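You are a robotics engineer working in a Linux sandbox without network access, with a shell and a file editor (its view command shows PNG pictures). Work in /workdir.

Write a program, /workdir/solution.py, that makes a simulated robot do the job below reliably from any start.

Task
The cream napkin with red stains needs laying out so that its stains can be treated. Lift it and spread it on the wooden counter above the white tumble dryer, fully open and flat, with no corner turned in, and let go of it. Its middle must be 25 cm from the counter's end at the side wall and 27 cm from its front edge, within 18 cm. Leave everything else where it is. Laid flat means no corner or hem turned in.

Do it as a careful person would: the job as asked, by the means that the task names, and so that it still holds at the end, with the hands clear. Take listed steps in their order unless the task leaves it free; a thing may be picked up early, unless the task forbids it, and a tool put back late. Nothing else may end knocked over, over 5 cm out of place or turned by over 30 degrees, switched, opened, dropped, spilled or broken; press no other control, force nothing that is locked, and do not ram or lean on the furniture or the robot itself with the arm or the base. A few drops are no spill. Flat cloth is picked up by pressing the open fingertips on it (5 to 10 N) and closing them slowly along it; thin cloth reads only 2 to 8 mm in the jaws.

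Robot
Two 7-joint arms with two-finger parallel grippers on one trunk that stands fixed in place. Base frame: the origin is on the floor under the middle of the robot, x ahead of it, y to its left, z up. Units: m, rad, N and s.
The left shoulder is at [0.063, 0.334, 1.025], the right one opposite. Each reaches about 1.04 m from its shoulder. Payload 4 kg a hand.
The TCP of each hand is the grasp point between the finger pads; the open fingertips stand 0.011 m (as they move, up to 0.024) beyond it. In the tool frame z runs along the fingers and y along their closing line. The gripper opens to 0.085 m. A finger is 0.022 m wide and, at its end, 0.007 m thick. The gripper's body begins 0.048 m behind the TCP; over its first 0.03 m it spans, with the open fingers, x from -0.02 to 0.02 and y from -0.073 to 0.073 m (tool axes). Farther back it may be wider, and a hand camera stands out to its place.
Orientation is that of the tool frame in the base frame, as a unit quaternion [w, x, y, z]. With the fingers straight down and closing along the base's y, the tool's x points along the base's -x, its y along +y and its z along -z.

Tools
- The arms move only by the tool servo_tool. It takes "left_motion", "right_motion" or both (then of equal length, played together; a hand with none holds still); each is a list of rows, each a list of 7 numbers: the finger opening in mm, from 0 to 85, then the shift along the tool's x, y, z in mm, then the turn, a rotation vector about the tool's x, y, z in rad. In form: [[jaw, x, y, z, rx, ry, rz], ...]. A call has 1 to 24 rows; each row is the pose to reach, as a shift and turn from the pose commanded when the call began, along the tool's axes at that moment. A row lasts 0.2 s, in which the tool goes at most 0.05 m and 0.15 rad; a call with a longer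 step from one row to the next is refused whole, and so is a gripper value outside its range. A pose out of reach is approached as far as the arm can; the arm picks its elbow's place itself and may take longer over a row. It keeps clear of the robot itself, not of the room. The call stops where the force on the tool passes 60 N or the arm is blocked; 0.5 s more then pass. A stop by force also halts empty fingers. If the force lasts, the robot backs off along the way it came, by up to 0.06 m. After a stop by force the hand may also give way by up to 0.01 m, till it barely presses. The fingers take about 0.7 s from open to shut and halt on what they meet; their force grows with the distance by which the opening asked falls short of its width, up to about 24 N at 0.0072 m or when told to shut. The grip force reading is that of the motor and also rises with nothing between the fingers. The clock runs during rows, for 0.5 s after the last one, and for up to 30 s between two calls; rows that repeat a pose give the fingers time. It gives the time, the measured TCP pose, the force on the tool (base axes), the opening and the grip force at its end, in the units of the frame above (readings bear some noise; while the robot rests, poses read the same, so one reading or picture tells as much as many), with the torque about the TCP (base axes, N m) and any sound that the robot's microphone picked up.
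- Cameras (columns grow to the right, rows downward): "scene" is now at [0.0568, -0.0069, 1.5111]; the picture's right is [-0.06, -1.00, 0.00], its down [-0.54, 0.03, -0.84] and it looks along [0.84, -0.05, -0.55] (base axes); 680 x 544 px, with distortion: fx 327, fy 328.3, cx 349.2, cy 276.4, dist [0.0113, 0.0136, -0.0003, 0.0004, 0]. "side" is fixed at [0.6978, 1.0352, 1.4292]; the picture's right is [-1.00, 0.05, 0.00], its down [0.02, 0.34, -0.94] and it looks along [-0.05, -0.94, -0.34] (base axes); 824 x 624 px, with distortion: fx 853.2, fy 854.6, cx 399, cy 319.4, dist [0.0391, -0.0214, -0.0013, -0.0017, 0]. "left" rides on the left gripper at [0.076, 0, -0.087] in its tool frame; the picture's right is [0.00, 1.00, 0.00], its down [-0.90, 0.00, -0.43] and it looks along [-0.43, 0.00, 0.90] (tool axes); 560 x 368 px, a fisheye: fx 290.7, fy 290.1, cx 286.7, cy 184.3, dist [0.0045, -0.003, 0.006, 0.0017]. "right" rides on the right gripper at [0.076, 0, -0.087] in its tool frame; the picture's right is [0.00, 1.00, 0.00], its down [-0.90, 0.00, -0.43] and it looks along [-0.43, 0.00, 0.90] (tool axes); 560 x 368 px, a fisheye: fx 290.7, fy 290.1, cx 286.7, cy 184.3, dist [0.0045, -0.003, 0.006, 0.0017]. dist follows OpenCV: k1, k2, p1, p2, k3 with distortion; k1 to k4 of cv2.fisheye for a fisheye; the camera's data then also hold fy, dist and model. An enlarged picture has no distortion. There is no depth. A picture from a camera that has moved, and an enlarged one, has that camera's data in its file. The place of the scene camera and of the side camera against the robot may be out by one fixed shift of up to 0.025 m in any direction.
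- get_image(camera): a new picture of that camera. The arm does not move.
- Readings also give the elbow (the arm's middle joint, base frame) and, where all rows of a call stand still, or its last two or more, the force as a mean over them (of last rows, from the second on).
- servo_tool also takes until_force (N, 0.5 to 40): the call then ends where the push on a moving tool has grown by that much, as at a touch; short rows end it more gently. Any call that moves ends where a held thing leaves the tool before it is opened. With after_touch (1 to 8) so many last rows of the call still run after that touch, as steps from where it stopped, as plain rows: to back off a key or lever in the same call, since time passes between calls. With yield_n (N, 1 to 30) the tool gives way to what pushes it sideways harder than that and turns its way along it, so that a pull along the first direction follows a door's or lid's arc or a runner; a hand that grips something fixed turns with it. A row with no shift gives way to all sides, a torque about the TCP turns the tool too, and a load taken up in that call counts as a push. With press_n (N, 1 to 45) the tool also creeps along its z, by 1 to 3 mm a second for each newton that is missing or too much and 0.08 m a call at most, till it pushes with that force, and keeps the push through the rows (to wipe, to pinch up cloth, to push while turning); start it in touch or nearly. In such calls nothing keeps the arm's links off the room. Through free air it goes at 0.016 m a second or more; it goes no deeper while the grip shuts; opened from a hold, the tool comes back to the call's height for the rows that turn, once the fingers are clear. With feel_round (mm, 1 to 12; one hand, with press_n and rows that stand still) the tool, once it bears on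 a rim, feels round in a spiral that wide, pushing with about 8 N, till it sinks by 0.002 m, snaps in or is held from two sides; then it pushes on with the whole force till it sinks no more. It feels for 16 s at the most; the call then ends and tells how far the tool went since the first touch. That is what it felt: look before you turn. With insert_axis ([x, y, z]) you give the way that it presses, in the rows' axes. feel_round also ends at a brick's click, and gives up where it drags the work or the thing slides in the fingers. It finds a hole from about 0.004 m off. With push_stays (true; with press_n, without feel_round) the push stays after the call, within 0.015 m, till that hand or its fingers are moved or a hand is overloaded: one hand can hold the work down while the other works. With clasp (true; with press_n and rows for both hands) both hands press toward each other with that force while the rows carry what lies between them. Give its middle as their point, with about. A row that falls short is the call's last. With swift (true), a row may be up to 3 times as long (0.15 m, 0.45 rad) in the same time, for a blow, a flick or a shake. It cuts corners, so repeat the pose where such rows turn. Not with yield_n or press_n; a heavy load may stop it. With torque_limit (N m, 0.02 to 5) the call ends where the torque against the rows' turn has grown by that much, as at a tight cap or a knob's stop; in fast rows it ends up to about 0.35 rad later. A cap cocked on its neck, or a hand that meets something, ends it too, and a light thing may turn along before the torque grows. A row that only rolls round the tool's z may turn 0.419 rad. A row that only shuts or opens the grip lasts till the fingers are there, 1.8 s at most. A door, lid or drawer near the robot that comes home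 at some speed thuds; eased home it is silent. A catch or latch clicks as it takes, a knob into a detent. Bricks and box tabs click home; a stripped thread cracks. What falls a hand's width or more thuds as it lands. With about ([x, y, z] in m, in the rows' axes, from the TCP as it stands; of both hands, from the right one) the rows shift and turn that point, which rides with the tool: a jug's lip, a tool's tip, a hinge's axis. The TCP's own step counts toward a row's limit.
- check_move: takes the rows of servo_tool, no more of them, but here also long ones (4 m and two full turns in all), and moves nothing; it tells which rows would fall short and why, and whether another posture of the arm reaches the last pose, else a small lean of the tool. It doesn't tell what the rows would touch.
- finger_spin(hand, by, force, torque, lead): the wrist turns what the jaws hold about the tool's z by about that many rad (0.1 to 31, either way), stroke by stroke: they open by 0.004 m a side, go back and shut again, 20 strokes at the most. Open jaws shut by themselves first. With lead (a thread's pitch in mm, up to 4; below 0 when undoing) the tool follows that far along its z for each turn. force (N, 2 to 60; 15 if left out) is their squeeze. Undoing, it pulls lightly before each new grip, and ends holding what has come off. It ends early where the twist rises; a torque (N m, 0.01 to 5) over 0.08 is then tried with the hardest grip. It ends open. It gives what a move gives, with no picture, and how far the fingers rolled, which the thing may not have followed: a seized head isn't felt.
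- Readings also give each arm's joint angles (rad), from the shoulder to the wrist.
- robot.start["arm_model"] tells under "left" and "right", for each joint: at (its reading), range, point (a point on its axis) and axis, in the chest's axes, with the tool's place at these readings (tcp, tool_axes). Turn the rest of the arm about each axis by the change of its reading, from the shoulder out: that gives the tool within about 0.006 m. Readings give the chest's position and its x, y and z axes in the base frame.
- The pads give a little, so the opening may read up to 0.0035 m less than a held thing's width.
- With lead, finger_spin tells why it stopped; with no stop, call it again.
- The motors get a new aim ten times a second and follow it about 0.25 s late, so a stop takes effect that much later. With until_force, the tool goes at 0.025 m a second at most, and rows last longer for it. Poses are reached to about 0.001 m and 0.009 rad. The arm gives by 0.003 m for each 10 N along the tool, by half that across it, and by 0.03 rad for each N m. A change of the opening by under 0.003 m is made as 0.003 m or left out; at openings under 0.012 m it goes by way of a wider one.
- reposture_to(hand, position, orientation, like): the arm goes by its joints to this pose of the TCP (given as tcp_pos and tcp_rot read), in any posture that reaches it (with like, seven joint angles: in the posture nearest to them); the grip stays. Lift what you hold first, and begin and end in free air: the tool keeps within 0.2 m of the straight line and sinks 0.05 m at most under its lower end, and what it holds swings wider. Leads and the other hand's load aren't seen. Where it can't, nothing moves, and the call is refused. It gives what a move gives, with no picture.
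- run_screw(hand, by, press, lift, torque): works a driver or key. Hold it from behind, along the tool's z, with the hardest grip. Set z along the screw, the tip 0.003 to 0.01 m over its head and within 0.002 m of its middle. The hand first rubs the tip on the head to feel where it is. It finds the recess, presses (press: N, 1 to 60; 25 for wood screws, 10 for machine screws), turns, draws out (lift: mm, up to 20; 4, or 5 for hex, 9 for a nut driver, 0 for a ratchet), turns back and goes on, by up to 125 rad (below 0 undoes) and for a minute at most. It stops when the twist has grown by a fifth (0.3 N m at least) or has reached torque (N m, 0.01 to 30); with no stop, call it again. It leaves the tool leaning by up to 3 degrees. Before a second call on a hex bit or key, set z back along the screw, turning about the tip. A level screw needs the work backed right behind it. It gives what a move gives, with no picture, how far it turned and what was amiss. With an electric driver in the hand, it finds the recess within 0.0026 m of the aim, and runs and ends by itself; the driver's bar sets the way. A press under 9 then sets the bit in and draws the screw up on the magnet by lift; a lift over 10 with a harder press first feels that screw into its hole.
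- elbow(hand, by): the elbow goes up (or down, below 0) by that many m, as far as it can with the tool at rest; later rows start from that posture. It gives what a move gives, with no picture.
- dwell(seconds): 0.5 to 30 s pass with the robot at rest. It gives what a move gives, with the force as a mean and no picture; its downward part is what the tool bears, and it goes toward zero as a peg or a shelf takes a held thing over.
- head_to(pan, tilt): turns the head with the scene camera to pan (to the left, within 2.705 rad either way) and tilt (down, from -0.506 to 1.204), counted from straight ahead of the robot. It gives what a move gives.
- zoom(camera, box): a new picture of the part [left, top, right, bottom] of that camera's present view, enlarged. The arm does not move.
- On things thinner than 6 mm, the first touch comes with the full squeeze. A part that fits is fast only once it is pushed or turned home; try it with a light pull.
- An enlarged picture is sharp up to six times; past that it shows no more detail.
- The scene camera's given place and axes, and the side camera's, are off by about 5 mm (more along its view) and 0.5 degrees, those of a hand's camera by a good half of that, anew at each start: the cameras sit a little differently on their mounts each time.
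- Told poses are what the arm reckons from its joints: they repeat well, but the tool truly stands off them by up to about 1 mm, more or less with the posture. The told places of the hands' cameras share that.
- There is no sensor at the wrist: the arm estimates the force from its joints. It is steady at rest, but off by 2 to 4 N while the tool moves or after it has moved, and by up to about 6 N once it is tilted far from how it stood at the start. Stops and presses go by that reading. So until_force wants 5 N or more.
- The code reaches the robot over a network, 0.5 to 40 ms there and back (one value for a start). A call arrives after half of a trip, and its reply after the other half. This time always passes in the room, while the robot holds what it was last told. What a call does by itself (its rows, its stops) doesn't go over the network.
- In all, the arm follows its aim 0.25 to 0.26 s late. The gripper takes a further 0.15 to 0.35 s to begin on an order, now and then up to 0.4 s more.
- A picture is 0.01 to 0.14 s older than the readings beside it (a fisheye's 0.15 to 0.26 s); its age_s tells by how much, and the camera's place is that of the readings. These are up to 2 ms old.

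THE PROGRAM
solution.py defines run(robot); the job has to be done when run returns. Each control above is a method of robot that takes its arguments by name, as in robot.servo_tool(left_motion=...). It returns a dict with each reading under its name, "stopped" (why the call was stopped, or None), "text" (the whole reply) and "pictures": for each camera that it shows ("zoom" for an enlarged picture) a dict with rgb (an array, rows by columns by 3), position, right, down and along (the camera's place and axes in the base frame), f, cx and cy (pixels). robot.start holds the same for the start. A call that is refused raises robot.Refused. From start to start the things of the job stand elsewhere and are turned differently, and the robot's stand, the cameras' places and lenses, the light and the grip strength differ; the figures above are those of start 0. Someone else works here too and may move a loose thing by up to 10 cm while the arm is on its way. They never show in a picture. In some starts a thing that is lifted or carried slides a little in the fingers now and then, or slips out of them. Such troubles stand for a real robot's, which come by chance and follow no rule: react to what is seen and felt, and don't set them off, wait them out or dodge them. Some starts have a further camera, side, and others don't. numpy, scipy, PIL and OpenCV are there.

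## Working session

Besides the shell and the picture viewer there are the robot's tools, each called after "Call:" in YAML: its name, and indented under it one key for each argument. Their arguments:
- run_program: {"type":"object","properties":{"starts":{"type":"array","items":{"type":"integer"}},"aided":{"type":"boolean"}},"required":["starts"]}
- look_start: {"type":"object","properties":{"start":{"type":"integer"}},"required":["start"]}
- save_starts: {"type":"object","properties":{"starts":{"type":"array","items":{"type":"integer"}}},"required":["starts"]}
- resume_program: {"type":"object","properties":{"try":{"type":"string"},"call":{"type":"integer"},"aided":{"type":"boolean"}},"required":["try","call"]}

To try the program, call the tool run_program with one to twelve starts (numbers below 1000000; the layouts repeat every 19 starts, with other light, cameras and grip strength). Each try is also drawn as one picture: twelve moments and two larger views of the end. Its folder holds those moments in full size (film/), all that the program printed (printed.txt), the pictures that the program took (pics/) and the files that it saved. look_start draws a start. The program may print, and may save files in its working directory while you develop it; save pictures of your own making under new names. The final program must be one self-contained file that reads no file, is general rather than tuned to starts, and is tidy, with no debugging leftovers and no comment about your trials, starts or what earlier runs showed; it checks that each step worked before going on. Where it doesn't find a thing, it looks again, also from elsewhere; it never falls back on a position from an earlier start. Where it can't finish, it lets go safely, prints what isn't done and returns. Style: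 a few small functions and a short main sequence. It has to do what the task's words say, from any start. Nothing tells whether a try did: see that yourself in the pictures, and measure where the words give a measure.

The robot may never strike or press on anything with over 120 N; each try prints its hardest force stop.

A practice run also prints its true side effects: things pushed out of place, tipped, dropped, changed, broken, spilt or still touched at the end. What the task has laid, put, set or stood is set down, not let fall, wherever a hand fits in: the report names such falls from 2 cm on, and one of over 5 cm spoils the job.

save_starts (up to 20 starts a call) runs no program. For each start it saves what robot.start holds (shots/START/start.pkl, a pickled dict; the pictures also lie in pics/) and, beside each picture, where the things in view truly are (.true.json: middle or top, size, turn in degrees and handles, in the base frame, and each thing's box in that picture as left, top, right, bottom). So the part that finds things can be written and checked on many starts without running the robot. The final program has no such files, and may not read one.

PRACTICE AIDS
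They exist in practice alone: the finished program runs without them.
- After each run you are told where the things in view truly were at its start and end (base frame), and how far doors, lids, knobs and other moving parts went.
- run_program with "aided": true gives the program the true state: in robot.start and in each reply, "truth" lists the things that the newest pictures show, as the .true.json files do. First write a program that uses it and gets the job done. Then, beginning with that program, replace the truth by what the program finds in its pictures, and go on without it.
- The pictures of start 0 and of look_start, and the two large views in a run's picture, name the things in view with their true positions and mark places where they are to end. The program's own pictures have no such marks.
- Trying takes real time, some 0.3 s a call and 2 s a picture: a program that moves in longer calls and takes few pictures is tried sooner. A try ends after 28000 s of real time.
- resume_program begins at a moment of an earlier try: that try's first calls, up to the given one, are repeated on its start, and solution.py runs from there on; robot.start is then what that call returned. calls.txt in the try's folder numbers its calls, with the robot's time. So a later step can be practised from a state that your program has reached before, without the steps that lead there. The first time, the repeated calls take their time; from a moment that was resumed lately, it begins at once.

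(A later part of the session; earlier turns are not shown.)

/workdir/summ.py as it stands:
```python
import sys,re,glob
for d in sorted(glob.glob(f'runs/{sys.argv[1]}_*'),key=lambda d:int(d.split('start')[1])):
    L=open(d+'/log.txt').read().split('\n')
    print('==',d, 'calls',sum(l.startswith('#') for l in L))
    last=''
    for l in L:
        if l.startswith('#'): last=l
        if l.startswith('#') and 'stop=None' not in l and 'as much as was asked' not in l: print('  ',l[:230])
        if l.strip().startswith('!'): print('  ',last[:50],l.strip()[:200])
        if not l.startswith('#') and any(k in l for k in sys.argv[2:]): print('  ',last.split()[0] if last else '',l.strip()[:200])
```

View /workdir/runs/014_start11/film.png

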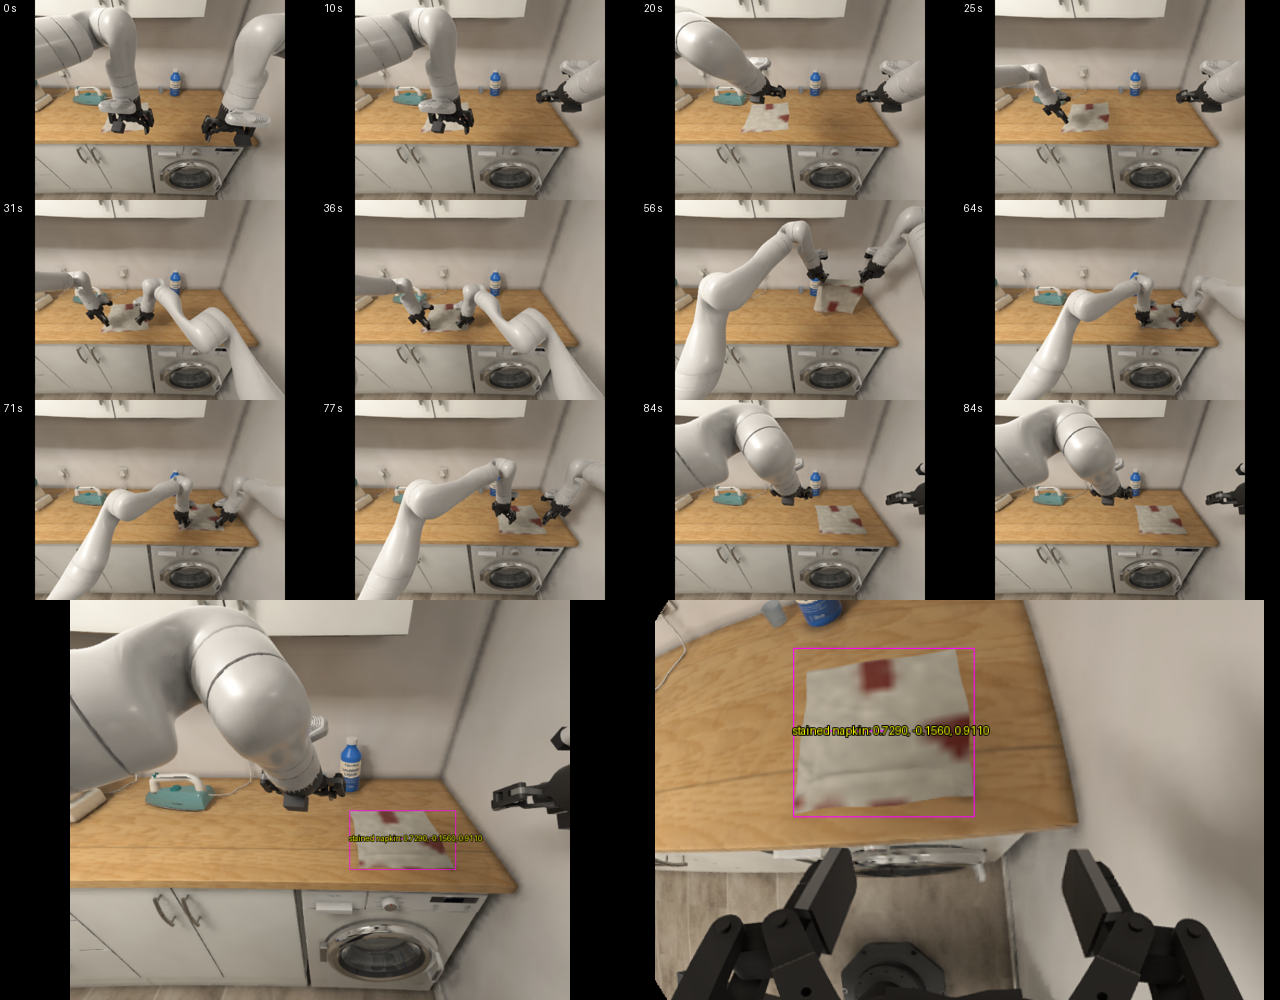

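```bash
cd /workdir && python summ.py 014 '>' && cat runs/014_start11/log.txt | cut -c1-220
```

```text
== runs/014_start2 calls 34
   #4 > find_counter: Counter(origin=array([ 0.527, -0.565,  0.911]), back=array([ 1.   , -0.006,  0.   ]), left=array([0.006, 1.   , 0.   ]), tint={'left': (np.float32(0.22520576), np.float32(0.39209497)),
   #6 > find_napkin: mid [0.755 0.237 0.911] size 0.298 sq True [0.627 0.074]/52/87 [0.92  0.114]/146/85 [0.885 0.41 ]/-126/72 [0.592 0.368]/-36/81
   #6 > choose_grip: {'left': array([0.592, 0.368]), 'right': array([0.627, 0.074])} yaw 7 way 1 whole True
   #8 > free_depth: np.float64(0.49238995452773077)
   #12 > drift: array([-0.004, -0.002,  0.   ])
   #12 > drift: array([-0.004,  0.006,  0.   ])
   #17 > drift: array([-0.004, -0.002,  0.   ])
   #17 > drift: array([-0.002,  0.008,  0.   ])
   #17 > touch: True
   #20 > pinch: True
   #24 > carry_and_lay: True
   #34 > find_napkin: mid [ 0.738 -0.265  0.91 ] size 0.290 sq True [ 0.59  -0.405]/43/77 [ 0.88  -0.404]/139/81 [ 0.888 -0.117]/-135/72 [ 0.6   -0.116]/-39/86
== runs/014_start5 calls 34
   #4 > find_counter: Counter(origin=array([ 0.449, -0.572,  0.909]), back=array([ 0.995, -0.102,  0.   ]), left=array([0.102, 0.995, 0.   ]), tint={'left': (np.float32(0.28862482), np.float32(0.45016345)),
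   #6 > find_napkin: mid [0.753 0.215 0.909] size 0.300 sq True [0.608 0.066]/47/86 [0.907 0.075]/143/83 [0.905 0.371]/-131/72 [0.607 0.365]/-43/86
   #6 > choose_grip: {'left': array([0.607, 0.365]), 'right': array([0.608, 0.066])} yaw 0 way 1 whole True
   #8 > free_depth: np.float64(0.6171669320450363)
   #12 > drift: array([0.   , 0.002, 0.   ])
   #12 > drift: array([ 0.004, -0.004,  0.   ])
   #17 > drift: array([-0.002,  0.002,  0.   ])
   #17 > drift: array([ 0.002, -0.002,  0.   ])
   #17 > touch: True
   #20 > pinch: True
   #24 > carry_and_lay: True
   #34 > find_napkin: mid [ 0.687 -0.308  0.909] size 0.295 sq True [ 0.815 -0.47 ]/131/81 [ 0.853 -0.171]/-140/73 [ 0.564 -0.14 ]/-58/71 [ 0.524 -0.425]/33/88
== runs/014_start11 calls 34
   #4 > find_counter: Counter(origin=array([ 0.552, -0.466,  0.917]), back=array([ 0.996,  0.09 , -0.   ]), left=array([-0.09 ,  0.996, -0.   ]), tint={'left': (np.float32(0.23156196), np.float32(0.39912465
   #6 > find_napkin: mid [0.695 0.356 0.917] size 0.294 sq True [0.585 0.184]/58/84 [0.869 0.249]/153/81 [0.805 0.537]/-120/69 [0.526 0.473]/-32/81
   #6 > choose_grip: {'left': array([0.526, 0.473]), 'right': array([0.585, 0.184])} yaw 12 way 1 whole True
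   #8 > free_depth: np.float64(0.4828126657662927)
   #12 > drift: array([0.004, 0.   , 0.   ])
   #12 > drift: array([0.002, 0.002, 0.   ])
   #17 > drift: array([ 0.006, -0.002,  0.   ])
   #17 > drift: array([0.004, 0.004, 0.   ])
   #17 > touch: True
   #20 > pinch: True
   #24 > carry_and_lay: True
   #34 > find_napkin: mid [ 0.735 -0.149  0.908] size 0.296 sq True [ 0.61 -0.31]/47/86 [ 0.895 -0.278]/148/81 [0.866 0.024]/-126/72 [ 0.575 -0.019]/-37/76
#1 [9.7] swing<look_for reposture_to {'hand': 'right'} stop=None
     l 0.341 0.158 1.182 F -0.1 0.0 0.6 w 0.0852 el 0.08 0.32 1.45 q 0.5 0.0 -0.1 1.4 0.0 1.7 2.6
     r 0.460 -0.200 1.250 F 0.5 0.1 -2.8 w 0.0852 el -0.02 -0.35 1.44 q 0.2 -0.2 -0.3 1.6 0.3 1.1 -0.6
     T [0.701, 0.356, 0.91] top 0.912 open 1.0 [[0.82, 0.544, 0.911], [0.525, 0.477, 0.911], [0.586, 0.179, 0.911], [0.881, 0.246, 0.911]]
#2 [19.6] swing<look_for reposture_to {'hand': 'left'} stop=None
     l 0.460 0.200 1.250 F 0.0 0.9 1.5 w 0.0852 el -0.02 0.35 1.44 q 0.2 -0.2 -0.3 1.6 0.3 1.1 -0.6
     r 0.460 -0.200 1.250 F 1.1 -0.1 -4.4 w 0.0852 el -0.02 -0.35 1.44 q 0.2 -0.2 -0.3 1.6 0.3 1.1 -0.6
     T [0.701, 0.356, 0.91] top 0.912 open 1.0 [[0.82, 0.544, 0.911], [0.525, 0.477, 0.911], [0.586, 0.179, 0.911], [0.881, 0.246, 0.911]]
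#3 [0.0] pictures<look_for get_image {'camera': 'left'} stop=None
#4 [0.0] pictures<look_for get_image {'camera': 'right'} stop=None
   > find_counter: Counter(origin=array([ 0.552, -0.466,  0.917]), back=array([ 0.996,  0.09 , -0.   ]), left=array([-0.09 ,  0.996, -0.   ]), tint={'left': (np.float32(0.23156196), np.float32(0.39912465)), 'right': (np.
#5 [0.0] pictures<look_for get_image {'camera': 'left'} stop=None
#6 [0.0] pictures<look_for get_image {'camera': 'right'} stop=None
   > find_napkin: mid [0.695 0.356 0.917] size 0.294 sq True [0.585 0.184]/58/84 [0.869 0.249]/153/81 [0.805 0.537]/-120/69 [0.526 0.473]/-32/81
   > choose_grip: {'left': array([0.526, 0.473]), 'right': array([0.585, 0.184])} yaw 12 way 1 whole True
#7 [0.0] pictures<look_for get_image {'camera': 'left'} stop=None
#8 [0.0] pictures<look_for get_image {'camera': 'right'} stop=None
   > free_depth: np.float64(0.4828126657662927)
#9 [25.3] swing<touch reposture_to {'hand': 'left'} stop=None
     l 0.560 0.452 1.003 F -1.0 0.7 1.4 w 0.0852 el 0.23 0.43 1.40 q -0.5 0.5 -0.3 1.4 0.1 1.2 0.8
     r 0.460 -0.200 1.250 F 0.8 1.6 -2.4 w 0.0852 el -0.02 -0.35 1.44 q 0.2 -0.2 -0.3 1.6 0.3 1.1 -0.6
     T [0.701, 0.356, 0.91] top 0.912 open 1.0 [[0.82, 0.544, 0.911], [0.525, 0.477, 0.911], [0.586, 0.179, 0.911], [0.881, 0.246, 0.911]]
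#10 [28.9] swing<touch reposture_to {'hand': 'right'} stop=None
     l 0.560 0.452 1.003 F -0.7 0.6 1.5 w 0.0852 el 0.23 0.43 1.40 q -0.5 0.5 -0.3 1.4 0.1 1.2 0.8
     r 0.603 0.213 1.001 F 2.2 -0.7 -1.8 w 0.0852 el 0.30 -0.08 1.27 q 0.8 1.0 0.3 0.6 -0.4 1.3 0.3
     T [0.701, 0.356, 0.91] top 0.912 open 1.0 [[0.82, 0.544, 0.911], [0.525, 0.477, 0.911], [0.586, 0.179, 0.911], [0.881, 0.246, 0.911]]
#11 [0.0] pictures<drifts<touch get_image {'camera': 'left'} stop=None
#12 [0.0] pictures<drifts<touch get_image {'camera': 'right'} stop=None
   > drift: array([0.004, 0.   , 0.   ])
   > drift: array([0.002, 0.002, 0.   ])
#13 [30.8] slide<touch servo_tool {} stop=None
     l 0.565 0.452 0.968 F 0.2 -0.1 0.9 w 0.0404 el 0.24 0.44 1.39 q -0.5 0.5 -0.3 1.5 0.1 1.1 0.8
     r 0.606 0.214 0.966 F -0.1 0.4 -1.6 w 0.04 el 0.30 -0.08 1.26 q 0.8 1.0 0.3 0.7 -0.4 1.2 0.4
     T [0.701, 0.356, 0.91] top 0.912 open 1.0 [[0.82, 0.544, 0.911], [0.525, 0.477, 0.911], [0.586, 0.179, 0.911], [0.881, 0.246, 0.911]]
#14 [33.7] slide<touch servo_tool {'until_force': 5} stop=stopped in row 12 (left hand): the force on the tool changed by as much as was asked; the commanded pose now lies on the row's line, as far along as the tool got
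     l 0.565 0.452 0.934 F -1.1 0.5 2.1 w 0.0404 el 0.25 0.44 1.38 q -0.5 0.6 -0.3 1.5 0.1 1.0 0.8
     T [0.701, 0.356, 0.91] top 0.912 open 1.0 [[0.819, 0.544, 0.911], [0.525, 0.477, 0.911], [0.586, 0.179, 0.911], [0.881, 0.246, 0.911]]
#15 [36.3] slide<touch servo_tool {'until_force': 5} stop=stopped in row 11 (right hand): the force on the tool changed by as much as was asked; the commanded pose now lies on the row's line, as far along as the tool got
     r 0.606 0.215 0.936 F -0.4 -0.9 0.5 w 0.04 el 0.30 -0.07 1.26 q 0.8 1.0 0.3 0.7 -0.4 1.1 0.4
     T [0.701, 0.356, 0.91] top 0.912 open 1.0 [[0.819, 0.544, 0.911], [0.525, 0.477, 0.911], [0.586, 0.18, 0.911], [0.881, 0.246, 0.911]]
#16 [0.0] pictures<drifts<touch get_image {'camera': 'left'} stop=None
#17 [0.0] pictures<drifts<touch get_image {'camera': 'right'} stop=None
   > drift: array([ 0.006, -0.002,  0.   ])
   > drift: array([0.004, 0.004, 0.   ])
   > touch: True
#18 [37.8] slide<pinch servo_tool {'press_n': 7} stop=None
     l 0.566 0.452 0.934 F -1.9 -0.1 7.2 w 0.0408 el 0.25 0.44 1.38 q -0.5 0.6 -0.3 1.5 0.1 1.0 0.8
     r 0.607 0.216 0.936 F -1.6 -0.1 5.1 w 0.0404 el 0.30 -0.07 1.26 q 0.8 1.0 0.3 0.7 -0.4 1.1 0.4
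     T [0.701, 0.356, 0.911] top 0.914 open 1.0 [[0.82, 0.544, 0.911], [0.525, 0.477, 0.911], [0.587, 0.181, 0.911], [0.881, 0.246, 0.911]]
#19 [45.7] slide<pinch servo_tool {'press_n': 7} stop=None
     l 0.567 0.448 0.936 F 0.9 -3.1 7.2 w 0.0019 el 0.25 0.44 1.38 q -0.5 0.6 -0.3 1.5 0.1 1.0 0.8
     r 0.606 0.222 0.938 F -0.3 3.0 8.8 w 0.0019 el 0.30 -0.07 1.26 q 0.8 1.0 0.3 0.7 -0.4 1.1 0.4
     T [0.695, 0.359, 0.913] top 0.934 open 0.88 [[0.801, 0.545, 0.911], [0.535, 0.474, 0.925], [0.582, 0.2, 0.928], [0.867, 0.248, 0.911]]
#20 [47.1] slide<pinch servo_tool {} stop=None
     l 0.566 0.447 0.961 F 1.4 -3.6 0.7 w 0.0019 el 0.24 0.44 1.39 q -0.5 0.5 -0.3 1.5 0.1 1.1 0.8
     r 0.606 0.220 0.957 F -1.7 2.3 -0.8 w 0.0019 el 0.30 -0.07 1.26 q 0.8 1.0 0.3 0.7 -0.4 1.2 0.4
     T [0.692, 0.358, 0.919] top 0.95 open 0.87 [[0.797, 0.544, 0.911], [0.534, 0.473, 0.947], [0.582, 0.196, 0.947], [0.864, 0.247, 0.911]]
   > pinch: True
#21 [50.4] move<carry_and_lay servo_tool {} stop=None
     l 0.666 0.463 1.215 F 1.1 -2.0 1.8 w 0.0019 el 0.28 0.47 1.36 q -0.5 0.7 -0.4 0.5 -0.1 1.7 0.9
     r 0.681 0.221 1.210 F 2.0 3.3 -4.0 w 0.0019 el 0.28 -0.14 1.32 q 0.7 0.8 0.2 0.5 -0.4 1.0 0.3
     T [0.699, 0.355, 1.102] top 1.211 open 0.14 [[0.706, 0.517, 0.968], [0.643, 0.488, 1.188], [0.661, 0.206, 1.184], [0.728, 0.228, 0.949]]
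#22 [55.8] move<carry_and_lay servo_tool {} stop=None
     l 0.706 -0.015 1.213 F 1.1 -4.0 2.3 w 0.0019 el 0.31 0.25 1.36 q 0.3 0.7 -0.3 0.6 0.1 1.3 0.1
     r 0.723 -0.248 1.216 F 1.0 1.9 -1.0 w 0.0019 el 0.29 -0.28 1.37 q 0.2 0.6 0.4 0.6 -0.4 1.5 0.3
     T [0.738, -0.123, 1.099] top 1.212 open 0.14 [[0.745, 0.024, 0.966], [0.689, 0.008, 1.18], [0.692, -0.252, 1.201], [0.752, -0.25, 0.939]]
#23 [59.1] move<carry_and_lay servo_tool {} stop=None
     l 0.936 -0.008 1.172 F 0.0 -5.5 2.5 w 0.0019 el 0.42 0.30 1.24 q 0.1 1.0 -0.6 0.5 -0.1 0.5 0.6
     r 0.955 -0.247 1.176 F -1.9 5.7 -4.0 w 0.0019 el 0.39 -0.30 1.29 q 0.1 0.9 0.3 0.5 -0.7 0.8 0.5
     T [0.981, -0.12, 1.076] top 1.187 open 0.13 [[0.938, 0.031, 0.942], [0.94, 0.005, 1.131], [0.935, -0.248, 1.147], [1.012, -0.24, 0.922]]
#24 [64.0] move<carry_and_lay servo_tool {} stop=None
     l 0.637 -0.047 0.938 F 0.9 -4.1 2.0 w 0.0019 el 0.36 0.18 1.28 q 0.5 0.9 -0.2 0.8 0.2 1.3 0.0
     r 0.655 -0.274 0.938 F 0.1 5.1 -0.5 w 0.0019 el 0.33 -0.27 1.35 q 0.2 0.7 0.3 1.2 -0.3 1.1 0.8
     T [0.748, -0.145, 0.912] top 0.935 open 0.87 [[0.876, 0.031, 0.911], [0.607, -0.02, 0.927], [0.625, -0.291, 0.935], [0.91, -0.271, 0.913]]
   > carry_and_lay: True
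#25 [67.0] slide<release servo_tool {} stop=None
     l 0.637 -0.047 0.938 F 0.2 -3.7 1.2 w 0.0019 el 0.36 0.18 1.28 q 0.5 0.9 -0.2 0.8 0.2 1.3 0.0
     r 0.655 -0.274 0.937 F -0.1 5.1 0.2 w 0.0019 el 0.33 -0.27 1.35 q 0.2 0.7 0.3 1.2 -0.3 1.1 0.8
     T [0.749, -0.145, 0.912] top 0.934 open 0.87 [[0.876, 0.031, 0.911], [0.608, -0.02, 0.927], [0.626, -0.292, 0.934], [0.91, -0.271, 0.913]]
#26 [68.3] slide<release servo_tool {'press_n': 4} stop=None
     l 0.637 -0.047 0.936 F -0.6 -4.0 3.7 w 0.0019 el 0.36 0.18 1.28 q 0.5 0.9 -0.2 0.8 0.2 1.3 0.0
     r 0.656 -0.274 0.937 F 0.1 4.9 4.8 w 0.0019 el 0.33 -0.27 1.35 q 0.2 0.7 0.3 1.2 -0.3 1.1 0.8
     T [0.749, -0.145, 0.912] top 0.934 open 0.87 [[0.876, 0.031, 0.911], [0.607, -0.022, 0.925], [0.627, -0.291, 0.934], [0.91, -0.271, 0.913]]
#27 [71.5] slide<release servo_tool {'press_n': 4} stop=None
     l 0.638 -0.041 0.934 F 0.5 -0.2 4.2 w 0.036 el 0.36 0.18 1.28 q 0.5 0.9 -0.2 0.8 0.2 1.3 0.0
     r 0.657 -0.281 0.935 F 0.0 1.9 4.4 w 0.0364 el 0.33 -0.28 1.34 q 0.2 0.7 0.3 1.2 -0.3 1.1 0.9
     T [0.75, -0.148, 0.912] top 0.927 open 0.95 [[0.877, 0.031, 0.911], [0.598, -0.019, 0.911], [0.623, -0.305, 0.911], [0.919, -0.269, 0.913]]
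#28 [74.0] slide<release servo_tool {'press_n': 4} stop=None
     l 0.609 -0.035 0.934 F 1.2 -2.4 2.7 w 0.036 el 0.34 0.19 1.31 q 0.5 0.8 -0.2 1.0 0.2 1.2 -0.0
     r 0.631 -0.291 0.935 F 2.4 3.1 4.3 w 0.0364 el 0.31 -0.28 1.36 q 0.2 0.6 0.3 1.4 -0.3 1.1 0.9
     T [0.73, -0.152, 0.911] top 0.92 open 0.99 [[0.869, 0.02, 0.911], [0.572, -0.015, 0.918], [0.602, -0.313, 0.92], [0.894, -0.283, 0.913]]
#29 [75.3] slide<release servo_tool {} stop=None
     l 0.610 -0.034 0.993 F -0.7 0.1 1.2 w 0.036 el 0.33 0.19 1.31 q 0.5 0.8 -0.2 0.8 0.2 1.4 -0.0
     r 0.631 -0.291 0.991 F 0.4 -0.4 -1.8 w 0.0364 el 0.29 -0.29 1.37 q 0.2 0.6 0.3 1.2 -0.3 1.2 0.8
     T [0.729, -0.156, 0.911] top 0.917 open 1.0 [[0.865, 0.019, 0.911], [0.569, -0.023, 0.911], [0.598, -0.316, 0.915], [0.896, -0.283, 0.913]]
#30 [77.1] slide<release servo_tool {} stop=None
     l 0.580 -0.036 1.033 F -0.3 -0.1 0.6 w 0.0848 el 0.31 0.20 1.34 q 0.5 0.7 -0.2 0.8 0.2 1.4 -0.0
     r 0.601 -0.294 1.030 F 1.3 0.0 -0.9 w 0.0852 el 0.26 -0.29 1.39 q 0.2 0.5 0.3 1.3 -0.3 1.3 0.8
     T [0.729, -0.156, 0.911] top 0.917 open 1.0 [[0.865, 0.019, 0.911], [0.569, -0.023, 0.911], [0.598, -0.316, 0.915], [0.896, -0.283, 0.913]]
#31 [80.5] swing<look_for reposture_to {'hand': 'right'} stop=None
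     l 0.580 -0.036 1.033 F -0.4 -0.2 1.0 w 0.0848 el 0.31 0.20 1.34 q 0.5 0.7 -0.2 0.8 0.2 1.4 -0.0
     r 0.460 -0.300 1.250 F 1.5 0.6 -0.7 w 0.0852 el -0.06 -0.34 1.43 q 0.0 -0.3 -0.1 1.7 0.1 1.0 -0.1
     T [0.729, -0.156, 0.911] top 0.917 open 1.0 [[0.865, 0.019, 0.911], [0.569, -0.023, 0.911], [0.598, -0.316, 0.915], [0.896, -0.283, 0.913]]
#32 [83.8] swing<look_for reposture_to {'hand': 'left'} stop=None
     l 0.460 0.100 1.250 F 0.3 2.0 1.1 w 0.0848 el 0.05 0.34 1.45 q 0.3 -0.0 -0.6 1.5 0.6 1.2 -0.9
     r 0.460 -0.300 1.250 F 1.5 0.3 -0.5 w 0.0852 el -0.05 -0.34 1.43 q 0.0 -0.3 -0.1 1.7 0.1 1.0 -0.1
     T [0.729, -0.156, 0.911] top 0.917 open 1.0 [[0.865, 0.019, 0.911], [0.569, -0.023, 0.911], [0.598, -0.316, 0.915], [0.896, -0.283, 0.913]]
#33 [0.0] pictures<look_for get_image {'camera': 'left'} stop=None
#34 [0.0] pictures<look_for get_image {'camera': 'right'} stop=None
   > find_napkin: mid [ 0.735 -0.149  0.908] size 0.296 sq True [ 0.61 -0.31]/47/86 [ 0.895 -0.278]/148/81 [0.866 0.024]/-126/72 [ 0.575 -0.019]/-37/76
```

Call:
run_program:
  starts: [100,101,102,103,104,105,106,107,108,109,110,111]
  aided: false

```text
start 100: the program ran to its end; ended at 78 s after 34 calls; force stops 0; side effects: none; picture: runs/015_start100/film.png
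truly, at the start (base frame, m): stained napkin middle [0.758, 0.213, 0.91], its own corners [[0.911, 0.374, 0.911], [0.609, 0.366, 0.911], [0.61, 0.062, 0.911], [0.913, 0.07, 0.911]], 100% lying open; folding space top [0.747, -0.358, 0.91], turned -96.0 degrees; utility light switch middle [0.125, -0.53, 1.15], turned to 20.0 degrees (shut 0.0, open 20.0)
truly, at the end (base frame, m): stained napkin middle [0.684, -0.318, 0.911], its own corners [[0.859, -0.181, 0.911], [0.561, -0.147, 0.912], [0.519, -0.443, 0.919], [0.816, -0.482, 0.911]], 100% lying open; folding space top [0.747, -0.358, 0.91], turned -96.0 degrees; utility light switch middle [0.125, -0.53, 1.15], turned to 20.0 degrees (shut 0.0, open 20.0)
truly, parts that move: utility light switch turns from 0 (shut) to 20 (open) degrees: 20 at the start, 20 to 20 on the way, 20 at the end; iron heat dial turns from 0 (shut) to 270 (open) degrees: 0 at the start, 0 to 0 on the way, 0 at the end; tumble dryer water tank slides from 0 (shut) to 200 (open) mm: 0 at the start, 0 to 0 on the way, 0 at the end; tumble dryer program dial turns from 0 (shut) to 315 (open) degrees: -0 at the start, -0 to -0 on the way, -0 at the end; laundry cupboard right door turns from 0 (shut) to 100 (open) degrees: 0 at the start, 0 to 0 on the way, 0 at the end
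The napkin lies flat, its middle 7 cm from the place asked.

start 101: the program ran to its end; ended at 133 s after 51 calls; force stops 0; side effects: none; picture: runs/015_start101/film.png
truly, at the start (base frame, m): stained napkin middle [0.727, 0.305, 0.91], its own corners [[0.865, 0.479, 0.911], [0.565, 0.443, 0.911], [0.594, 0.141, 0.911], [0.895, 0.176, 0.911]], 100% lying open; folding space top [0.77, -0.265, 0.91], turned -91.0 degrees; tumble dryer program dial middle [0.517, -0.166, 0.776], turned to -0.0 degrees (shut 0.0, open 315.0)
truly, at the end (base frame, m): stained napkin middle [0.704, -0.191, 0.911], its own corners [[0.864, -0.037, 0.911], [0.561, -0.039, 0.911], [0.552, -0.334, 0.916], [0.852, -0.34, 0.911]], 100% lying open; folding space top [0.77, -0.265, 0.91], turned -91.0 degrees
truly, parts that move: tumble dryer program dial turns from 0 (shut) to 315 (open) degrees: -0 at the start, -0 to -0 on the way, -0 at the end; iron heat dial turns from 0 (shut) to 270 (open) degrees: 0 at the start, 0 to 0 on the way, 0 at the end; tumble dryer water tank slides from 0 (shut) to 200 (open) mm: 0 at the start, 0 to 0 on the way, 0 at the end; laundry cupboard right door turns from 0 (shut) to 100 (open) degrees: 0 at the start, 0 to 0 on the way, 0 at the end
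The napkin lies flat, its middle 8 cm from the place asked.

start 102: the program ran to its end; ended at 85 s after 34 calls; force stops 0; side effects: none; picture: runs/015_start102/film.png
truly, at the start (base frame, m): stained napkin middle [0.72, 0.28, 0.91], its own corners [[0.852, 0.458, 0.911], [0.553, 0.412, 0.911], [0.593, 0.111, 0.911], [0.892, 0.157, 0.911]], 100% lying open; folding space top [0.783, -0.288, 0.91], turned -89.0 degrees; tumble dryer water tank middle [0.605, -0.013, 0.768], slid to 0.0 (shut 0.0, open 0.2)
truly, at the end (base frame, m): stained napkin middle [0.712, -0.224, 0.911], its own corners [[0.869, -0.068, 0.911], [0.567, -0.073, 0.911], [0.562, -0.366, 0.912], [0.863, -0.372, 0.911]], 100% lying open; folding space top [0.783, -0.288, 0.91], turned -89.0 degrees
truly, parts that move: tumble dryer water tank slides from 0 (shut) to 200 (open) mm: 0 at the start, 0 to 0 on the way, 0 at the end; iron heat dial turns from 0 (shut) to 270 (open) degrees: 0 at the start, 0 to 0 on the way, 0 at the end; tumble dryer program dial turns from 0 (shut) to 315 (open) degrees: -0 at the start, -0 to -0 on the way, -0 at the end; laundry cupboard right door turns from 0 (shut) to 100 (open) degrees: 0 at the start, 0 to 0 on the way, 0 at the end; tumble dryer power button slides from 0 (shut) to 2 (open) mm: -0 at the start, -0 to -0 on the way, -0 at the end; tumble dryer start button slides from 0 (shut) to 2 (open) mm: -0 at the start, -0 to -0 on the way, -0 at the end
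The napkin lies flat, its middle 8 cm from the place asked.

start 103: the program ran to its end; ended at 81 s after 34 calls; force stops 0; side effects: none; picture: runs/015_start103/film.png
truly, at the start (base frame, m): stained napkin middle [0.709, 0.308, 0.91], its own corners [[0.829, 0.495, 0.911], [0.533, 0.43, 0.911], [0.592, 0.132, 0.911], [0.888, 0.197, 0.911]], 100% lying open; folding space top [0.806, -0.255, 0.91], turned -85.0 degrees; utility light switch middle [0.228, -0.541, 1.15], turned to 20.0 degrees (shut 0.0, open 20.0); tumble dryer water tank middle [0.612, 0.009, 0.768], slid to 0.0 (shut 0.0, open 0.2)
truly, at the end (base frame, m): stained napkin middle [0.732, -0.199, 0.911], its own corners [[0.871, -0.027, 0.911], [0.573, -0.069, 0.911], [0.598, -0.36, 0.918], [0.896, -0.33, 0.911]], 99% lying open; folding space top [0.806, -0.255, 0.91], turned -85.0 degrees; utility light switch middle [0.228, -0.541, 1.15], turned to 20.0 degrees (shut 0.0, open 20.0)
truly, parts that move: utility light switch turns from 0 (shut) to 20 (open) degrees: 20 at the start, 20 to 20 on the way, 20 at the end; tumble dryer water tank slides from 0 (shut) to 200 (open) mm: 0 at the start, 0 to 0 on the way, 0 at the end; iron heat dial turns from 0 (shut) to 270 (open) degrees: 0 at the start, 0 to 0 on the way, 0 at the end; tumble dryer program dial turns from 0 (shut) to 315 (open) degrees: -0 at the start, -0 to -0 on the way, -0 at the end; laundry cupboard right door turns from 0 (shut) to 100 (open) degrees: 0 at the start, 0 to 0 on the way, 0 at the end; tumble dryer power button slides from 0 (shut) to 2 (open) mm: -0 at the start, -0 to -0 on the way, -0 at the end; tumble dryer start button slides from 0 (shut) to 2 (open) mm: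 -0 at the start, -0 to -0 on the way, -0 at the end
The napkin lies flat, its middle 8 cm from the place asked.

start 104: the program ran to its end; ended at 80 s after 34 calls; force stops 0; side effects: none; picture: runs/015_start104/film.png
truly, at the start (base frame, m): stained napkin middle [0.716, 0.315, 0.91], its own corners [[0.847, 0.494, 0.911], [0.548, 0.446, 0.911], [0.59, 0.145, 0.911], [0.889, 0.193, 0.911]], 100% lying open; folding space top [0.783, -0.253, 0.91], turned -88.0 degrees; tumble dryer program dial middle [0.526, -0.165, 0.776], turned to -0.0 degrees (shut 0.0, open 315.0); tumble dryer power button middle [0.538, -0.319, 0.76], slid to -0.0 (shut 0.0, open 0.002); tumble dryer water tank middle [0.603, 0.021, 0.768], slid to 0.0 (shut 0.0, open 0.2)
truly, at the end (base frame, m): stained napkin middle [0.716, -0.209, 0.911], its own corners [[0.87, -0.051, 0.911], [0.571, -0.055, 0.917], [0.57, -0.352, 0.916], [0.868, -0.354, 0.911]], 100% lying open; folding space top [0.783, -0.253, 0.91], turned -88.0 degrees
truly, parts that move: tumble dryer program dial turns from 0 (shut) to 315 (open) degrees: -0 at the start, -0 to -0 on the way, -0 at the end; tumble dryer power button slides from 0 (shut) to 2 (open) mm: -0 at the start, -0 to -0 on the way, -0 at the end; tumble dryer water tank slides from 0 (shut) to 200 (open) mm: 0 at the start, 0 to 0 on the way, 0 at the end; iron heat dial turns from 0 (shut) to 270 (open) degrees: 0 at the start, 0 to 0 on the way, 0 at the end; laundry cupboard right door turns from 0 (shut) to 100 (open) degrees: 0 at the start, 0 to 0 on the way, 0 at the end; tumble dryer start button slides from 0 (shut) to 2 (open) mm: -0 at the start, -0 to -0 on the way, -0 at the end
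The napkin lies flat, its middle 7 cm from the place asked.

start 105: the program ran to its end; ended at 82 s after 34 calls; force stops 0; side effects: none; picture: runs/015_start105/film.png
truly, at the start (base frame, m): stained napkin middle [0.752, 0.231, 0.91], its own corners [[0.896, 0.399, 0.911], [0.595, 0.376, 0.911], [0.612, 0.072, 0.911], [0.914, 0.095, 0.911]], 100% lying open; folding space top [0.772, -0.34, 0.91], turned -93.0 degrees; utility light switch middle [0.159, -0.545, 1.15], turned to 20.0 degrees (shut 0.0, open 20.0); tumble dryer water tank middle [0.615, -0.053, 0.768], slid to 0.0 (shut 0.0, open 0.2); tumble dryer program dial middle [0.523, -0.232, 0.776], turned to -0.0 degrees (shut 0.0, open 315.0)
truly, at the end (base frame, m): stained napkin middle [0.713, -0.273, 0.911], its own corners [[0.873, -0.12, 0.911], [0.573, -0.119, 0.911], [0.56, -0.415, 0.918], [0.86, -0.423, 0.912]], 100% lying open; folding space top [0.772, -0.34, 0.91], turned -93.0 degrees; utility light switch middle [0.159, -0.545, 1.15], turned to 20.0 degrees (shut 0.0, open 20.0)
truly, parts that move: utility light switch turns from 0 (shut) to 20 (open) degrees: 20 at the start, 20 to 20 on the way, 20 at the end; tumble dryer water tank slides from 0 (shut) to 200 (open) mm: 0 at the start, 0 to 0 on the way, 0 at the end; tumble dryer program dial turns from 0 (shut) to 315 (open) degrees: -0 at the start, -0 to -0 on the way, -0 at the end; iron heat dial turns from 0 (shut) to 270 (open) degrees: 0 at the start, 0 to 0 on the way, 0 at the end; laundry cupboard right door turns from 0 (shut) to 100 (open) degrees: 0 at the start, 0 to 0 on the way, 0 at the end; tumble dryer power button slides from 0 (shut) to 2 (open) mm: -0 at the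 start, -0 to -0 on the way, -0 at the end; tumble dryer start button slides from 0 (shut) to 2 (open) mm: -0 at the start, -0 to -0 on the way, -0 at the end
The napkin lies flat, its middle 8 cm from the place asked.

start 106: the program ran to its end; ended at 88 s after 34 calls; force stops 0; side effects: none; picture: runs/015_start106/film.png
truly, at the start (base frame, m): stained napkin middle [0.701, 0.356, 0.91], its own corners [[0.82, 0.544, 0.911], [0.525, 0.477, 0.911], [0.586, 0.179, 0.911], [0.881, 0.246, 0.911]], 100% lying open; folding space top [0.803, -0.206, 0.91], turned -85.0 degrees; tumble dryer program dial middle [0.541, -0.134, 0.776], turned to -0.0 degrees (shut 0.0, open 315.0); tumble dryer power button middle [0.563, -0.288, 0.76], slid to -0.0 (shut 0.0, open 0.002); tumble dryer start button middle [0.573, -0.392, 0.76], slid to -0.0 (shut 0.0, open 0.002)
truly, at the end (base frame, m): stained napkin middle [0.73, -0.163, 0.911], its own corners [[0.873, 0.006, 0.911], [0.575, -0.021, 0.915], [0.593, -0.319, 0.916], [0.892, -0.298, 0.913]], 100% lying open; folding space top [0.803, -0.206, 0.91], turned -85.0 degrees
truly, parts that move: tumble dryer program dial turns from 0 (shut) to 315 (open) degrees: -0 at the start, -0 to -0 on the way, -0 at the end; tumble dryer power button slides from 0 (shut) to 2 (open) mm: -0 at the start, -0 to -0 on the way, -0 at the end; tumble dryer start button slides from 0 (shut) to 2 (open) mm: -0 at the start, -0 to -0 on the way, -0 at the end; tumble dryer water tank slides from 0 (shut) to 200 (open) mm: 0 at the start, 0 to 0 on the way, 0 at the end; iron heat dial turns from 0 (shut) to 270 (open) degrees: 0 at the start, 0 to 0 on the way, 0 at the end; laundry cupboard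 right door turns from 0 (shut) to 100 (open) degrees: 0 at the start, 0 to 0 on the way, 0 at the end
The napkin lies flat, its middle 8 cm from the place asked.

start 107: the program ran to its end; ended at 75 s after 34 calls; force stops 0; side effects: none; picture: runs/015_start107/film.png
truly, at the start (base frame, m): stained napkin middle [0.726, 0.177, 0.91], its own corners [[0.873, 0.344, 0.911], [0.571, 0.323, 0.911], [0.585, 0.02, 0.911], [0.887, 0.04, 0.911]], 100% lying open; folding space top [0.741, -0.394, 0.91], turned -94.0 degrees; utility light switch middle [0.127, -0.593, 1.15], turned to 20.0 degrees (shut 0.0, open 20.0); tumble dryer program dial middle [0.493, -0.283, 0.776], turned to -0.0 degrees (shut 0.0, open 315.0); tumble dryer power button middle [0.491, -0.438, 0.76], slid to -0.0 (shut 0.0, open 0.002); tumble dryer water tank middle [0.587, -0.105, 0.768], slid to 0.0 (shut 0.0, open 0.2)
truly, at the end (base frame, m): stained napkin middle [0.678, -0.345, 0.911], its own corners [[0.847, -0.201, 0.911], [0.549, -0.186, 0.913], [0.518, -0.481, 0.916], [0.816, -0.503, 0.911]], 99% lying open; folding space top [0.741, -0.394, 0.91], turned -94.0 degrees
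truly, parts that move: utility light switch turns from 0 (shut) to 20 (open) degrees: 20 at the start, 20 to 20 on the way, 20 at the end; tumble dryer program dial turns from 0 (shut) to 315 (open) degrees: -0 at the start, -0 to -0 on the way, -0 at the end; tumble dryer power button slides from 0 (shut) to 2 (open) mm: -0 at the start, -0 to -0 on the way, -0 at the end; tumble dryer water tank slides from 0 (shut) to 200 (open) mm: 0 at the start, 0 to 0 on the way, 0 at the end; iron heat dial turns from 0 (shut) to 270 (open) degrees: 0 at the start, 0 to 0 on the way, 0 at the end; laundry cupboard right door turns from 0 (shut) to 100 (open) degrees: 0 at the start, 0 to 0 on the way, 0 at the end; iron socket switch turns from 0 (shut) to 20 (open) degrees: 20 at the start, 20 to 20 on the way, 20 at the end; tumble dryer start button slides from 0 (shut) to 2 (open) mm: -0 at the start, -0 to -0 on the way, -0 at the end
The napkin lies flat, its middle 7 cm from the place asked.

start 108: the program ran to its end; ended at 85 s after 34 calls; force stops 0; side effects: none; picture: runs/015_start108/film.png
truly, at the start (base frame, m): stained napkin middle [0.747, 0.212, 0.91], its own corners [[0.901, 0.372, 0.911], [0.598, 0.365, 0.911], [0.599, 0.062, 0.911], [0.901, 0.068, 0.911]], 100% lying open; folding space top [0.735, -0.359, 0.91], turned -96.0 degrees; utility light switch middle [0.112, -0.529, 1.15], turned to 20.0 degrees (shut 0.0, open 20.0)
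truly, at the end (base frame, m): stained napkin middle [0.671, -0.306, 0.911], its own corners [[0.846, -0.168, 0.911], [0.547, -0.136, 0.912], [0.505, -0.433, 0.913], [0.803, -0.469, 0.911]], 100% lying open; folding space top [0.735, -0.359, 0.91], turned -96.0 degrees; utility light switch middle [0.112, -0.529, 1.15], turned to 20.0 degrees (shut 0.0, open 20.0)
truly, parts that move: utility light switch turns from 0 (shut) to 20 (open) degrees: 20 at the start, 20 to 20 on the way, 20 at the end; iron heat dial turns from 0 (shut) to 270 (open) degrees: 0 at the start, 0 to 0 on the way, 0 at the end; tumble dryer water tank slides from 0 (shut) to 200 (open) mm: 0 at the start, 0 to 0 on the way, 0 at the end; tumble dryer program dial turns from 0 (shut) to 315 (open) degrees: -0 at the start, -0 to -0 on the way, -0 at the end; laundry cupboard right door turns from 0 (shut) to 100 (open) degrees: 0 at the start, 0 to 0 on the way, 0 at the end; tumble dryer power button slides from 0 (shut) to 2 (open) mm: -0 at the start, -0 to -0 on the way, -0 at the end; tumble dryer start button slides from 0 (shut) to 2 (open) mm: -0 at the start, -0 to -0 on the way, -0 at the end
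The napkin lies flat, its middle 7 cm from the place asked.

start 109: the program ran to its end; ended at 84 s after 34 calls; force stops 0; side effects: none; picture: runs/015_start109/film.png
truly, at the start (base frame, m): stained napkin middle [0.728, 0.213, 0.91], its own corners [[0.873, 0.38, 0.911], [0.572, 0.358, 0.911], [0.587, 0.055, 0.911], [0.889, 0.077, 0.911]], 100% lying open; folding space top [0.745, -0.359, 0.91], turned -93.0 degrees; utility light switch middle [0.132, -0.56, 1.15], turned to 20.0 degrees (shut 0.0, open 20.0); tumble dryer water tank middle [0.59, -0.07, 0.768], slid to 0.0 (shut 0.0, open 0.2)
truly, at the end (base frame, m): stained napkin middle [0.682, -0.311, 0.911], its own corners [[0.851, -0.167, 0.911], [0.55, -0.152, 0.911], [0.52, -0.444, 0.917], [0.819, -0.47, 0.911]], 100% lying open; folding space top [0.745, -0.359, 0.91], turned -93.0 degrees; utility light switch middle [0.132, -0.56, 1.15], turned to 20.0 degrees (shut 0.0, open 20.0)
truly, parts that move: utility light switch turns from 0 (shut) to 20 (open) degrees: 20 at the start, 20 to 20 on the way, 20 at the end; tumble dryer water tank slides from 0 (shut) to 200 (open) mm: 0 at the start, 0 to 0 on the way, 0 at the end; iron heat dial turns from 0 (shut) to 270 (open) degrees: 0 at the start, 0 to 0 on the way, 0 at the end; tumble dryer program dial turns from 0 (shut) to 315 (open) degrees: -0 at the start, -0 to -0 on the way, -0 at the end; laundry cupboard right door turns from 0 (shut) to 100 (open) degrees: 0 at the start, 0 to 0 on the way, 0 at the end; iron socket switch turns from 0 (shut) to 20 (open) degrees: 20 at the start, 20 to 20 on the way, 20 at the end; tumble dryer power button slides from 0 (shut) to 2 (open) mm: -0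 at the start, -0 to -0 on the way, -0 at the end; tumble dryer start button slides from 0 (shut) to 2 (open) mm: -0 at the start, -0 to -0 on the way, -0 at the end
The napkin lies flat, its middle 7 cm from the place asked.

start 110: the program ran to its end; ended at 86 s after 34 calls; force stops 0; side effects: none; picture: runs/015_start110/film.png
truly, at the start (base frame, m): stained napkin middle [0.735, 0.233, 0.91], its own corners [[0.872, 0.408, 0.911], [0.572, 0.372, 0.911], [0.602, 0.069, 0.911], [0.903, 0.105, 0.911]], 100% lying open; folding space top [0.778, -0.336, 0.91], turned -91.0 degrees; utility light switch middle [0.175, -0.566, 1.15], turned to 20.0 degrees (shut 0.0, open 20.0); tumble dryer water tank middle [0.61, -0.056, 0.768], slid to 0.0 (shut 0.0, open 0.2); tumble dryer program dial middle [0.525, -0.238, 0.776], turned to -0.0 degrees (shut 0.0, open 315.0)
truly, at the end (base frame, m): stained napkin middle [0.707, -0.292, 0.911], its own corners [[0.861, -0.133, 0.911], [0.566, -0.139, 0.911], [0.559, -0.434, 0.912], [0.86, -0.437, 0.911]], 100% lying open; folding space top [0.778, -0.336, 0.91], turned -91.0 degrees; utility light switch middle [0.175, -0.566, 1.15], turned to 20.0 degrees (shut 0.0, open 20.0)
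truly, parts that move: utility light switch turns from 0 (shut) to 20 (open) degrees: 20 at the start, 20 to 20 on the way, 20 at the end; tumble dryer water tank slides from 0 (shut) to 200 (open) mm: 0 at the start, 0 to 0 on the way, 0 at the end; tumble dryer program dial turns from 0 (shut) to 315 (open) degrees: -0 at the start, -0 to -0 on the way, -0 at the end; iron heat dial turns from 0 (shut) to 270 (open) degrees: 0 at the start, 0 to 0 on the way, 0 at the end; laundry cupboard right door turns from 0 (shut) to 100 (open) degrees: 0 at the start, 0 to 0 on the way, 0 at the end; iron socket switch turns from 0 (shut) to 20 (open) degrees: 20 at the start, 20 to 20 on the way, 20 at the end; tumble dryer power button slides from 0 (shut) to 2 (open) mm: -0 at the start, -0 to -0 on the way, -0 at the end; tumble dryer start button slides from 0 (shut) to 2 (open) mm: -0 at the start, -0 to -0 on the way, -0 at the end
The napkin lies flat, its middle 7 cm from the place asked.

start 111: the program ran to its end; ended at 86 s after 34 calls; force stops 0; side effects: none; picture: runs/015_start111/film.png
truly, at the start (base frame, m): stained napkin middle [0.747, 0.24, 0.91], its own corners [[0.891, 0.409, 0.911], [0.59, 0.385, 0.911], [0.609, 0.081, 0.911], [0.91, 0.106, 0.911]], 100% lying open; folding space top [0.77, -0.33, 0.91], turned -93.0 degrees; tumble dryer program dial middle [0.52, -0.223, 0.776], turned to -0.0 degrees (shut 0.0, open 315.0)
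truly, at the end (base frame, m): stained napkin middle [0.703, -0.267, 0.911], its own corners [[0.871, -0.123, 0.911], [0.571, -0.105, 0.912], [0.542, -0.4, 0.912], [0.842, -0.426, 0.911]], 100% lying open; folding space top [0.77, -0.33, 0.91], turned -93.0 degrees
truly, parts that move: tumble dryer program dial turns from 0 (shut) to 315 (open) degrees: -0 at the start, -0 to -0 on the way, -0 at the end; iron heat dial turns from 0 (shut) to 270 (open) degrees: 0 at the start, 0 to 0 on the way, 0 at the end; tumble dryer water tank slides from 0 (shut) to 200 (open) mm: 0 at the start, 0 to 0 on the way, 0 at the end; laundry cupboard right door turns from 0 (shut) to 100 (open) degrees: 0 at the start, 0 to 0 on the way, 0 at the end; tumble dryer power button slides from 0 (shut) to 2 (open) mm: -0 at the start, -0 to -0 on the way, -0 at the end; tumble dryer start button slides from 0 (shut) to 2 (open) mm: -0 at the start, -0 to -0 on the way, -0 at the end
The napkin lies flat, its middle 8 cm from the place asked.
```

```bash
cd /workdir && cp main.py main_v1.py && python summ.py 015 && grep -v '^     [lr] ' runs/015_start101/log.txt | cut -c1-220
```

```text
== runs/015_start100 calls 34
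== runs/015_start101 calls 51
== runs/015_start102 calls 34
== runs/015_start103 calls 34
== runs/015_start104 calls 34
== runs/015_start105 calls 34
== runs/015_start106 calls 34
== runs/015_start107 calls 34
== runs/015_start108 calls 34
== runs/015_start109 calls 34
== runs/015_start110 calls 34
== runs/015_start111 calls 34
#1 [10.0] swing<look_for reposture_to {'hand': 'right'} stop=None
#2 [19.4] swing<look_for reposture_to {'hand': 'left'} stop=None
#3 [0.0] pictures<look_for get_image {'camera': 'left'} stop=None
#4 [0.0] pictures<look_for get_image {'camera': 'right'} stop=None
   > find_counter: Counter(origin=array([ 0.491, -0.492,  0.934]), back=array([ 1.   , -0.015,  0.   ]), left=array([0.015, 1.   , 0.   ]), tint={'left': (np.float32(0.24587676), np.float32(0.42485163)), 'right': (np.flo
#5 [0.0] pictures<look_for get_image {'camera': 'left'} stop=None
#6 [0.0] pictures<look_for get_image {'camera': 'right'} stop=None
   > find_napkin: mid [0.714 0.294 0.934] size 0.285 sq True [0.588 0.144]/51/86 [0.869 0.172]/146/84 [0.842 0.455]/-126/72 [0.563 0.426]/-38/84
   > choose_grip: {'left': array([0.563, 0.426]), 'right': array([0.588, 0.144])} yaw 5 way 1 whole True
#7 [0.0] pictures<look_for get_image {'camera': 'left'} stop=None
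#8 [0.0] pictures<look_for get_image {'camera': 'right'} stop=None
   > free_depth: np.float64(0.5496376615196514)
#9 [25.0] swing<touch reposture_to {'hand': 'left'} stop=None
#10 [28.5] swing<touch reposture_to {'hand': 'right'} stop=None
#11 [0.0] pictures<drifts<touch get_image {'camera': 'left'} stop=None
#12 [0.0] pictures<drifts<touch get_image {'camera': 'right'} stop=None
   > drift: array([0.012, 0.006, 0.   ])
   > drift: array([0.012, 0.01 , 0.   ])
#13 [30.4] slide<touch servo_tool {} stop=None
#14 [34.2] slide<touch servo_tool {'until_force': 5} stop=stopped in row 17 (left hand): the force on the tool changed by as much as was asked; the commanded pose now lies on the row's line, as far along as the tool got
#15 [38.0] slide<touch servo_tool {'until_force': 5} stop=stopped in row 16 (right hand): the force on the tool changed by as much as was asked; the commanded pose now lies on the row's line, as far along as the tool got
   > touch: np.False_
#16 [39.3] slide<release servo_tool {} stop=None
#17 [41.0] slide<release servo_tool {} stop=None
#18 [43.6] swing<look_for reposture_to {'hand': 'left'} stop=None
#19 [47.5] swing<look_for reposture_to {'hand': 'right'} stop=None
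#20 [0.0] pictures<look_for get_image {'camera': 'left'} stop=None
#21 [0.0] pictures<look_for get_image {'camera': 'right'} stop=None
   > find_napkin: mid [0.73  0.296 0.91 ] size 0.304 sq True [0.597 0.135]/52/87 [0.898 0.166]/147/78 [0.862 0.47 ]/-126/72 [0.566 0.43 ]/-39/79
   > choose_grip: {'left': array([0.566, 0.43 ]), 'right': array([0.597, 0.135])} yaw 6 way 1 whole True
#22 [52.0] swing<look_for reposture_to {'hand': 'right'} stop=None
#23 [56.0] swing<look_for reposture_to {'hand': 'left'} stop=None
#24 [0.0] pictures<look_for get_image {'camera': 'left'} stop=None
#25 [0.0] pictures<look_for get_image {'camera': 'right'} stop=None
   > free_depth: np.float64(0.5836638836015065)
#26 [60.5] swing<touch reposture_to {'hand': 'left'} stop=None
#27 [64.3] swing<touch reposture_to {'hand': 'right'} stop=None
#28 [0.0] pictures<drifts<touch get_image {'camera': 'left'} stop=None
#29 [0.0] pictures<drifts<touch get_image {'camera': 'right'} stop=None
   > drift: array([-0.006,  0.006,  0.   ])
   > drift: array([-0.002,  0.01 ,  0.   ])
#30 [66.1] slide<touch servo_tool {} stop=None
#31 [68.6] slide<touch servo_tool {'until_force': 5} stop=stopped in row 10 (left hand): the force on the tool changed by as much as was asked; the commanded pose now lies on the row's line, as far along as the tool got
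#32 [71.0] slide<touch servo_tool {'until_force': 5} stop=stopped in row 9 (right hand): the force on the tool changed by as much as was asked; the commanded pose now lies on the row's line, as far along as the tool got
#33 [0.0] pictures<drifts<touch get_image {'camera': 'left'} stop=None
#34 [0.0] pictures<drifts<touch get_image {'camera': 'right'} stop=None
   > drift: array([-0.008,  0.008,  0.   ])
   > drift: array([0.   , 0.008, 0.   ])
   > touch: True
#35 [72.4] slide<pinch servo_tool {'press_n': 7} stop=None
#36 [92.9] slide<pinch servo_tool {'press_n': 7} stop=None
#37 [94.4] slide<pinch servo_tool {} stop=None
   > pinch: True
#38 [98.0] move<carry_and_lay servo_tool {} stop=None
#39 [103.4] move<carry_and_lay servo_tool {} stop=None
#40 [106.7] move<carry_and_lay servo_tool {} stop=None
#41 [111.8] move<carry_and_lay servo_tool {} stop=None
   > carry_and_lay: True
#42 [114.8] slide<release servo_tool {} stop=None
#43 [116.1] slide<release servo_tool {'press_n': 4} stop=None
#44 [120.2] slide<release servo_tool {'press_n': 4} stop=None
#45 [122.8] slide<release servo_tool {'press_n': 4} stop=None
#46 [124.2] slide<release servo_tool {} stop=None
#47 [126.0] slide<release servo_tool {} stop=None
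#48 [129.4] swing<look_for reposture_to {'hand': 'right'} stop=None
#49 [132.7] swing<look_for reposture_to {'hand': 'left'} stop=None
#50 [0.0] pictures<look_for get_image {'camera': 'left'} stop=None
#51 [0.0] pictures<look_for get_image {'camera': 'right'} stop=None
   > find_napkin: mid [ 0.71  -0.189  0.909] size 0.299 sq True [ 0.854 -0.339]/139/81 [ 0.865 -0.035]/-133/77 [ 0.572 -0.036]/-41/81 [ 0.556 -0.325]/45/82
```

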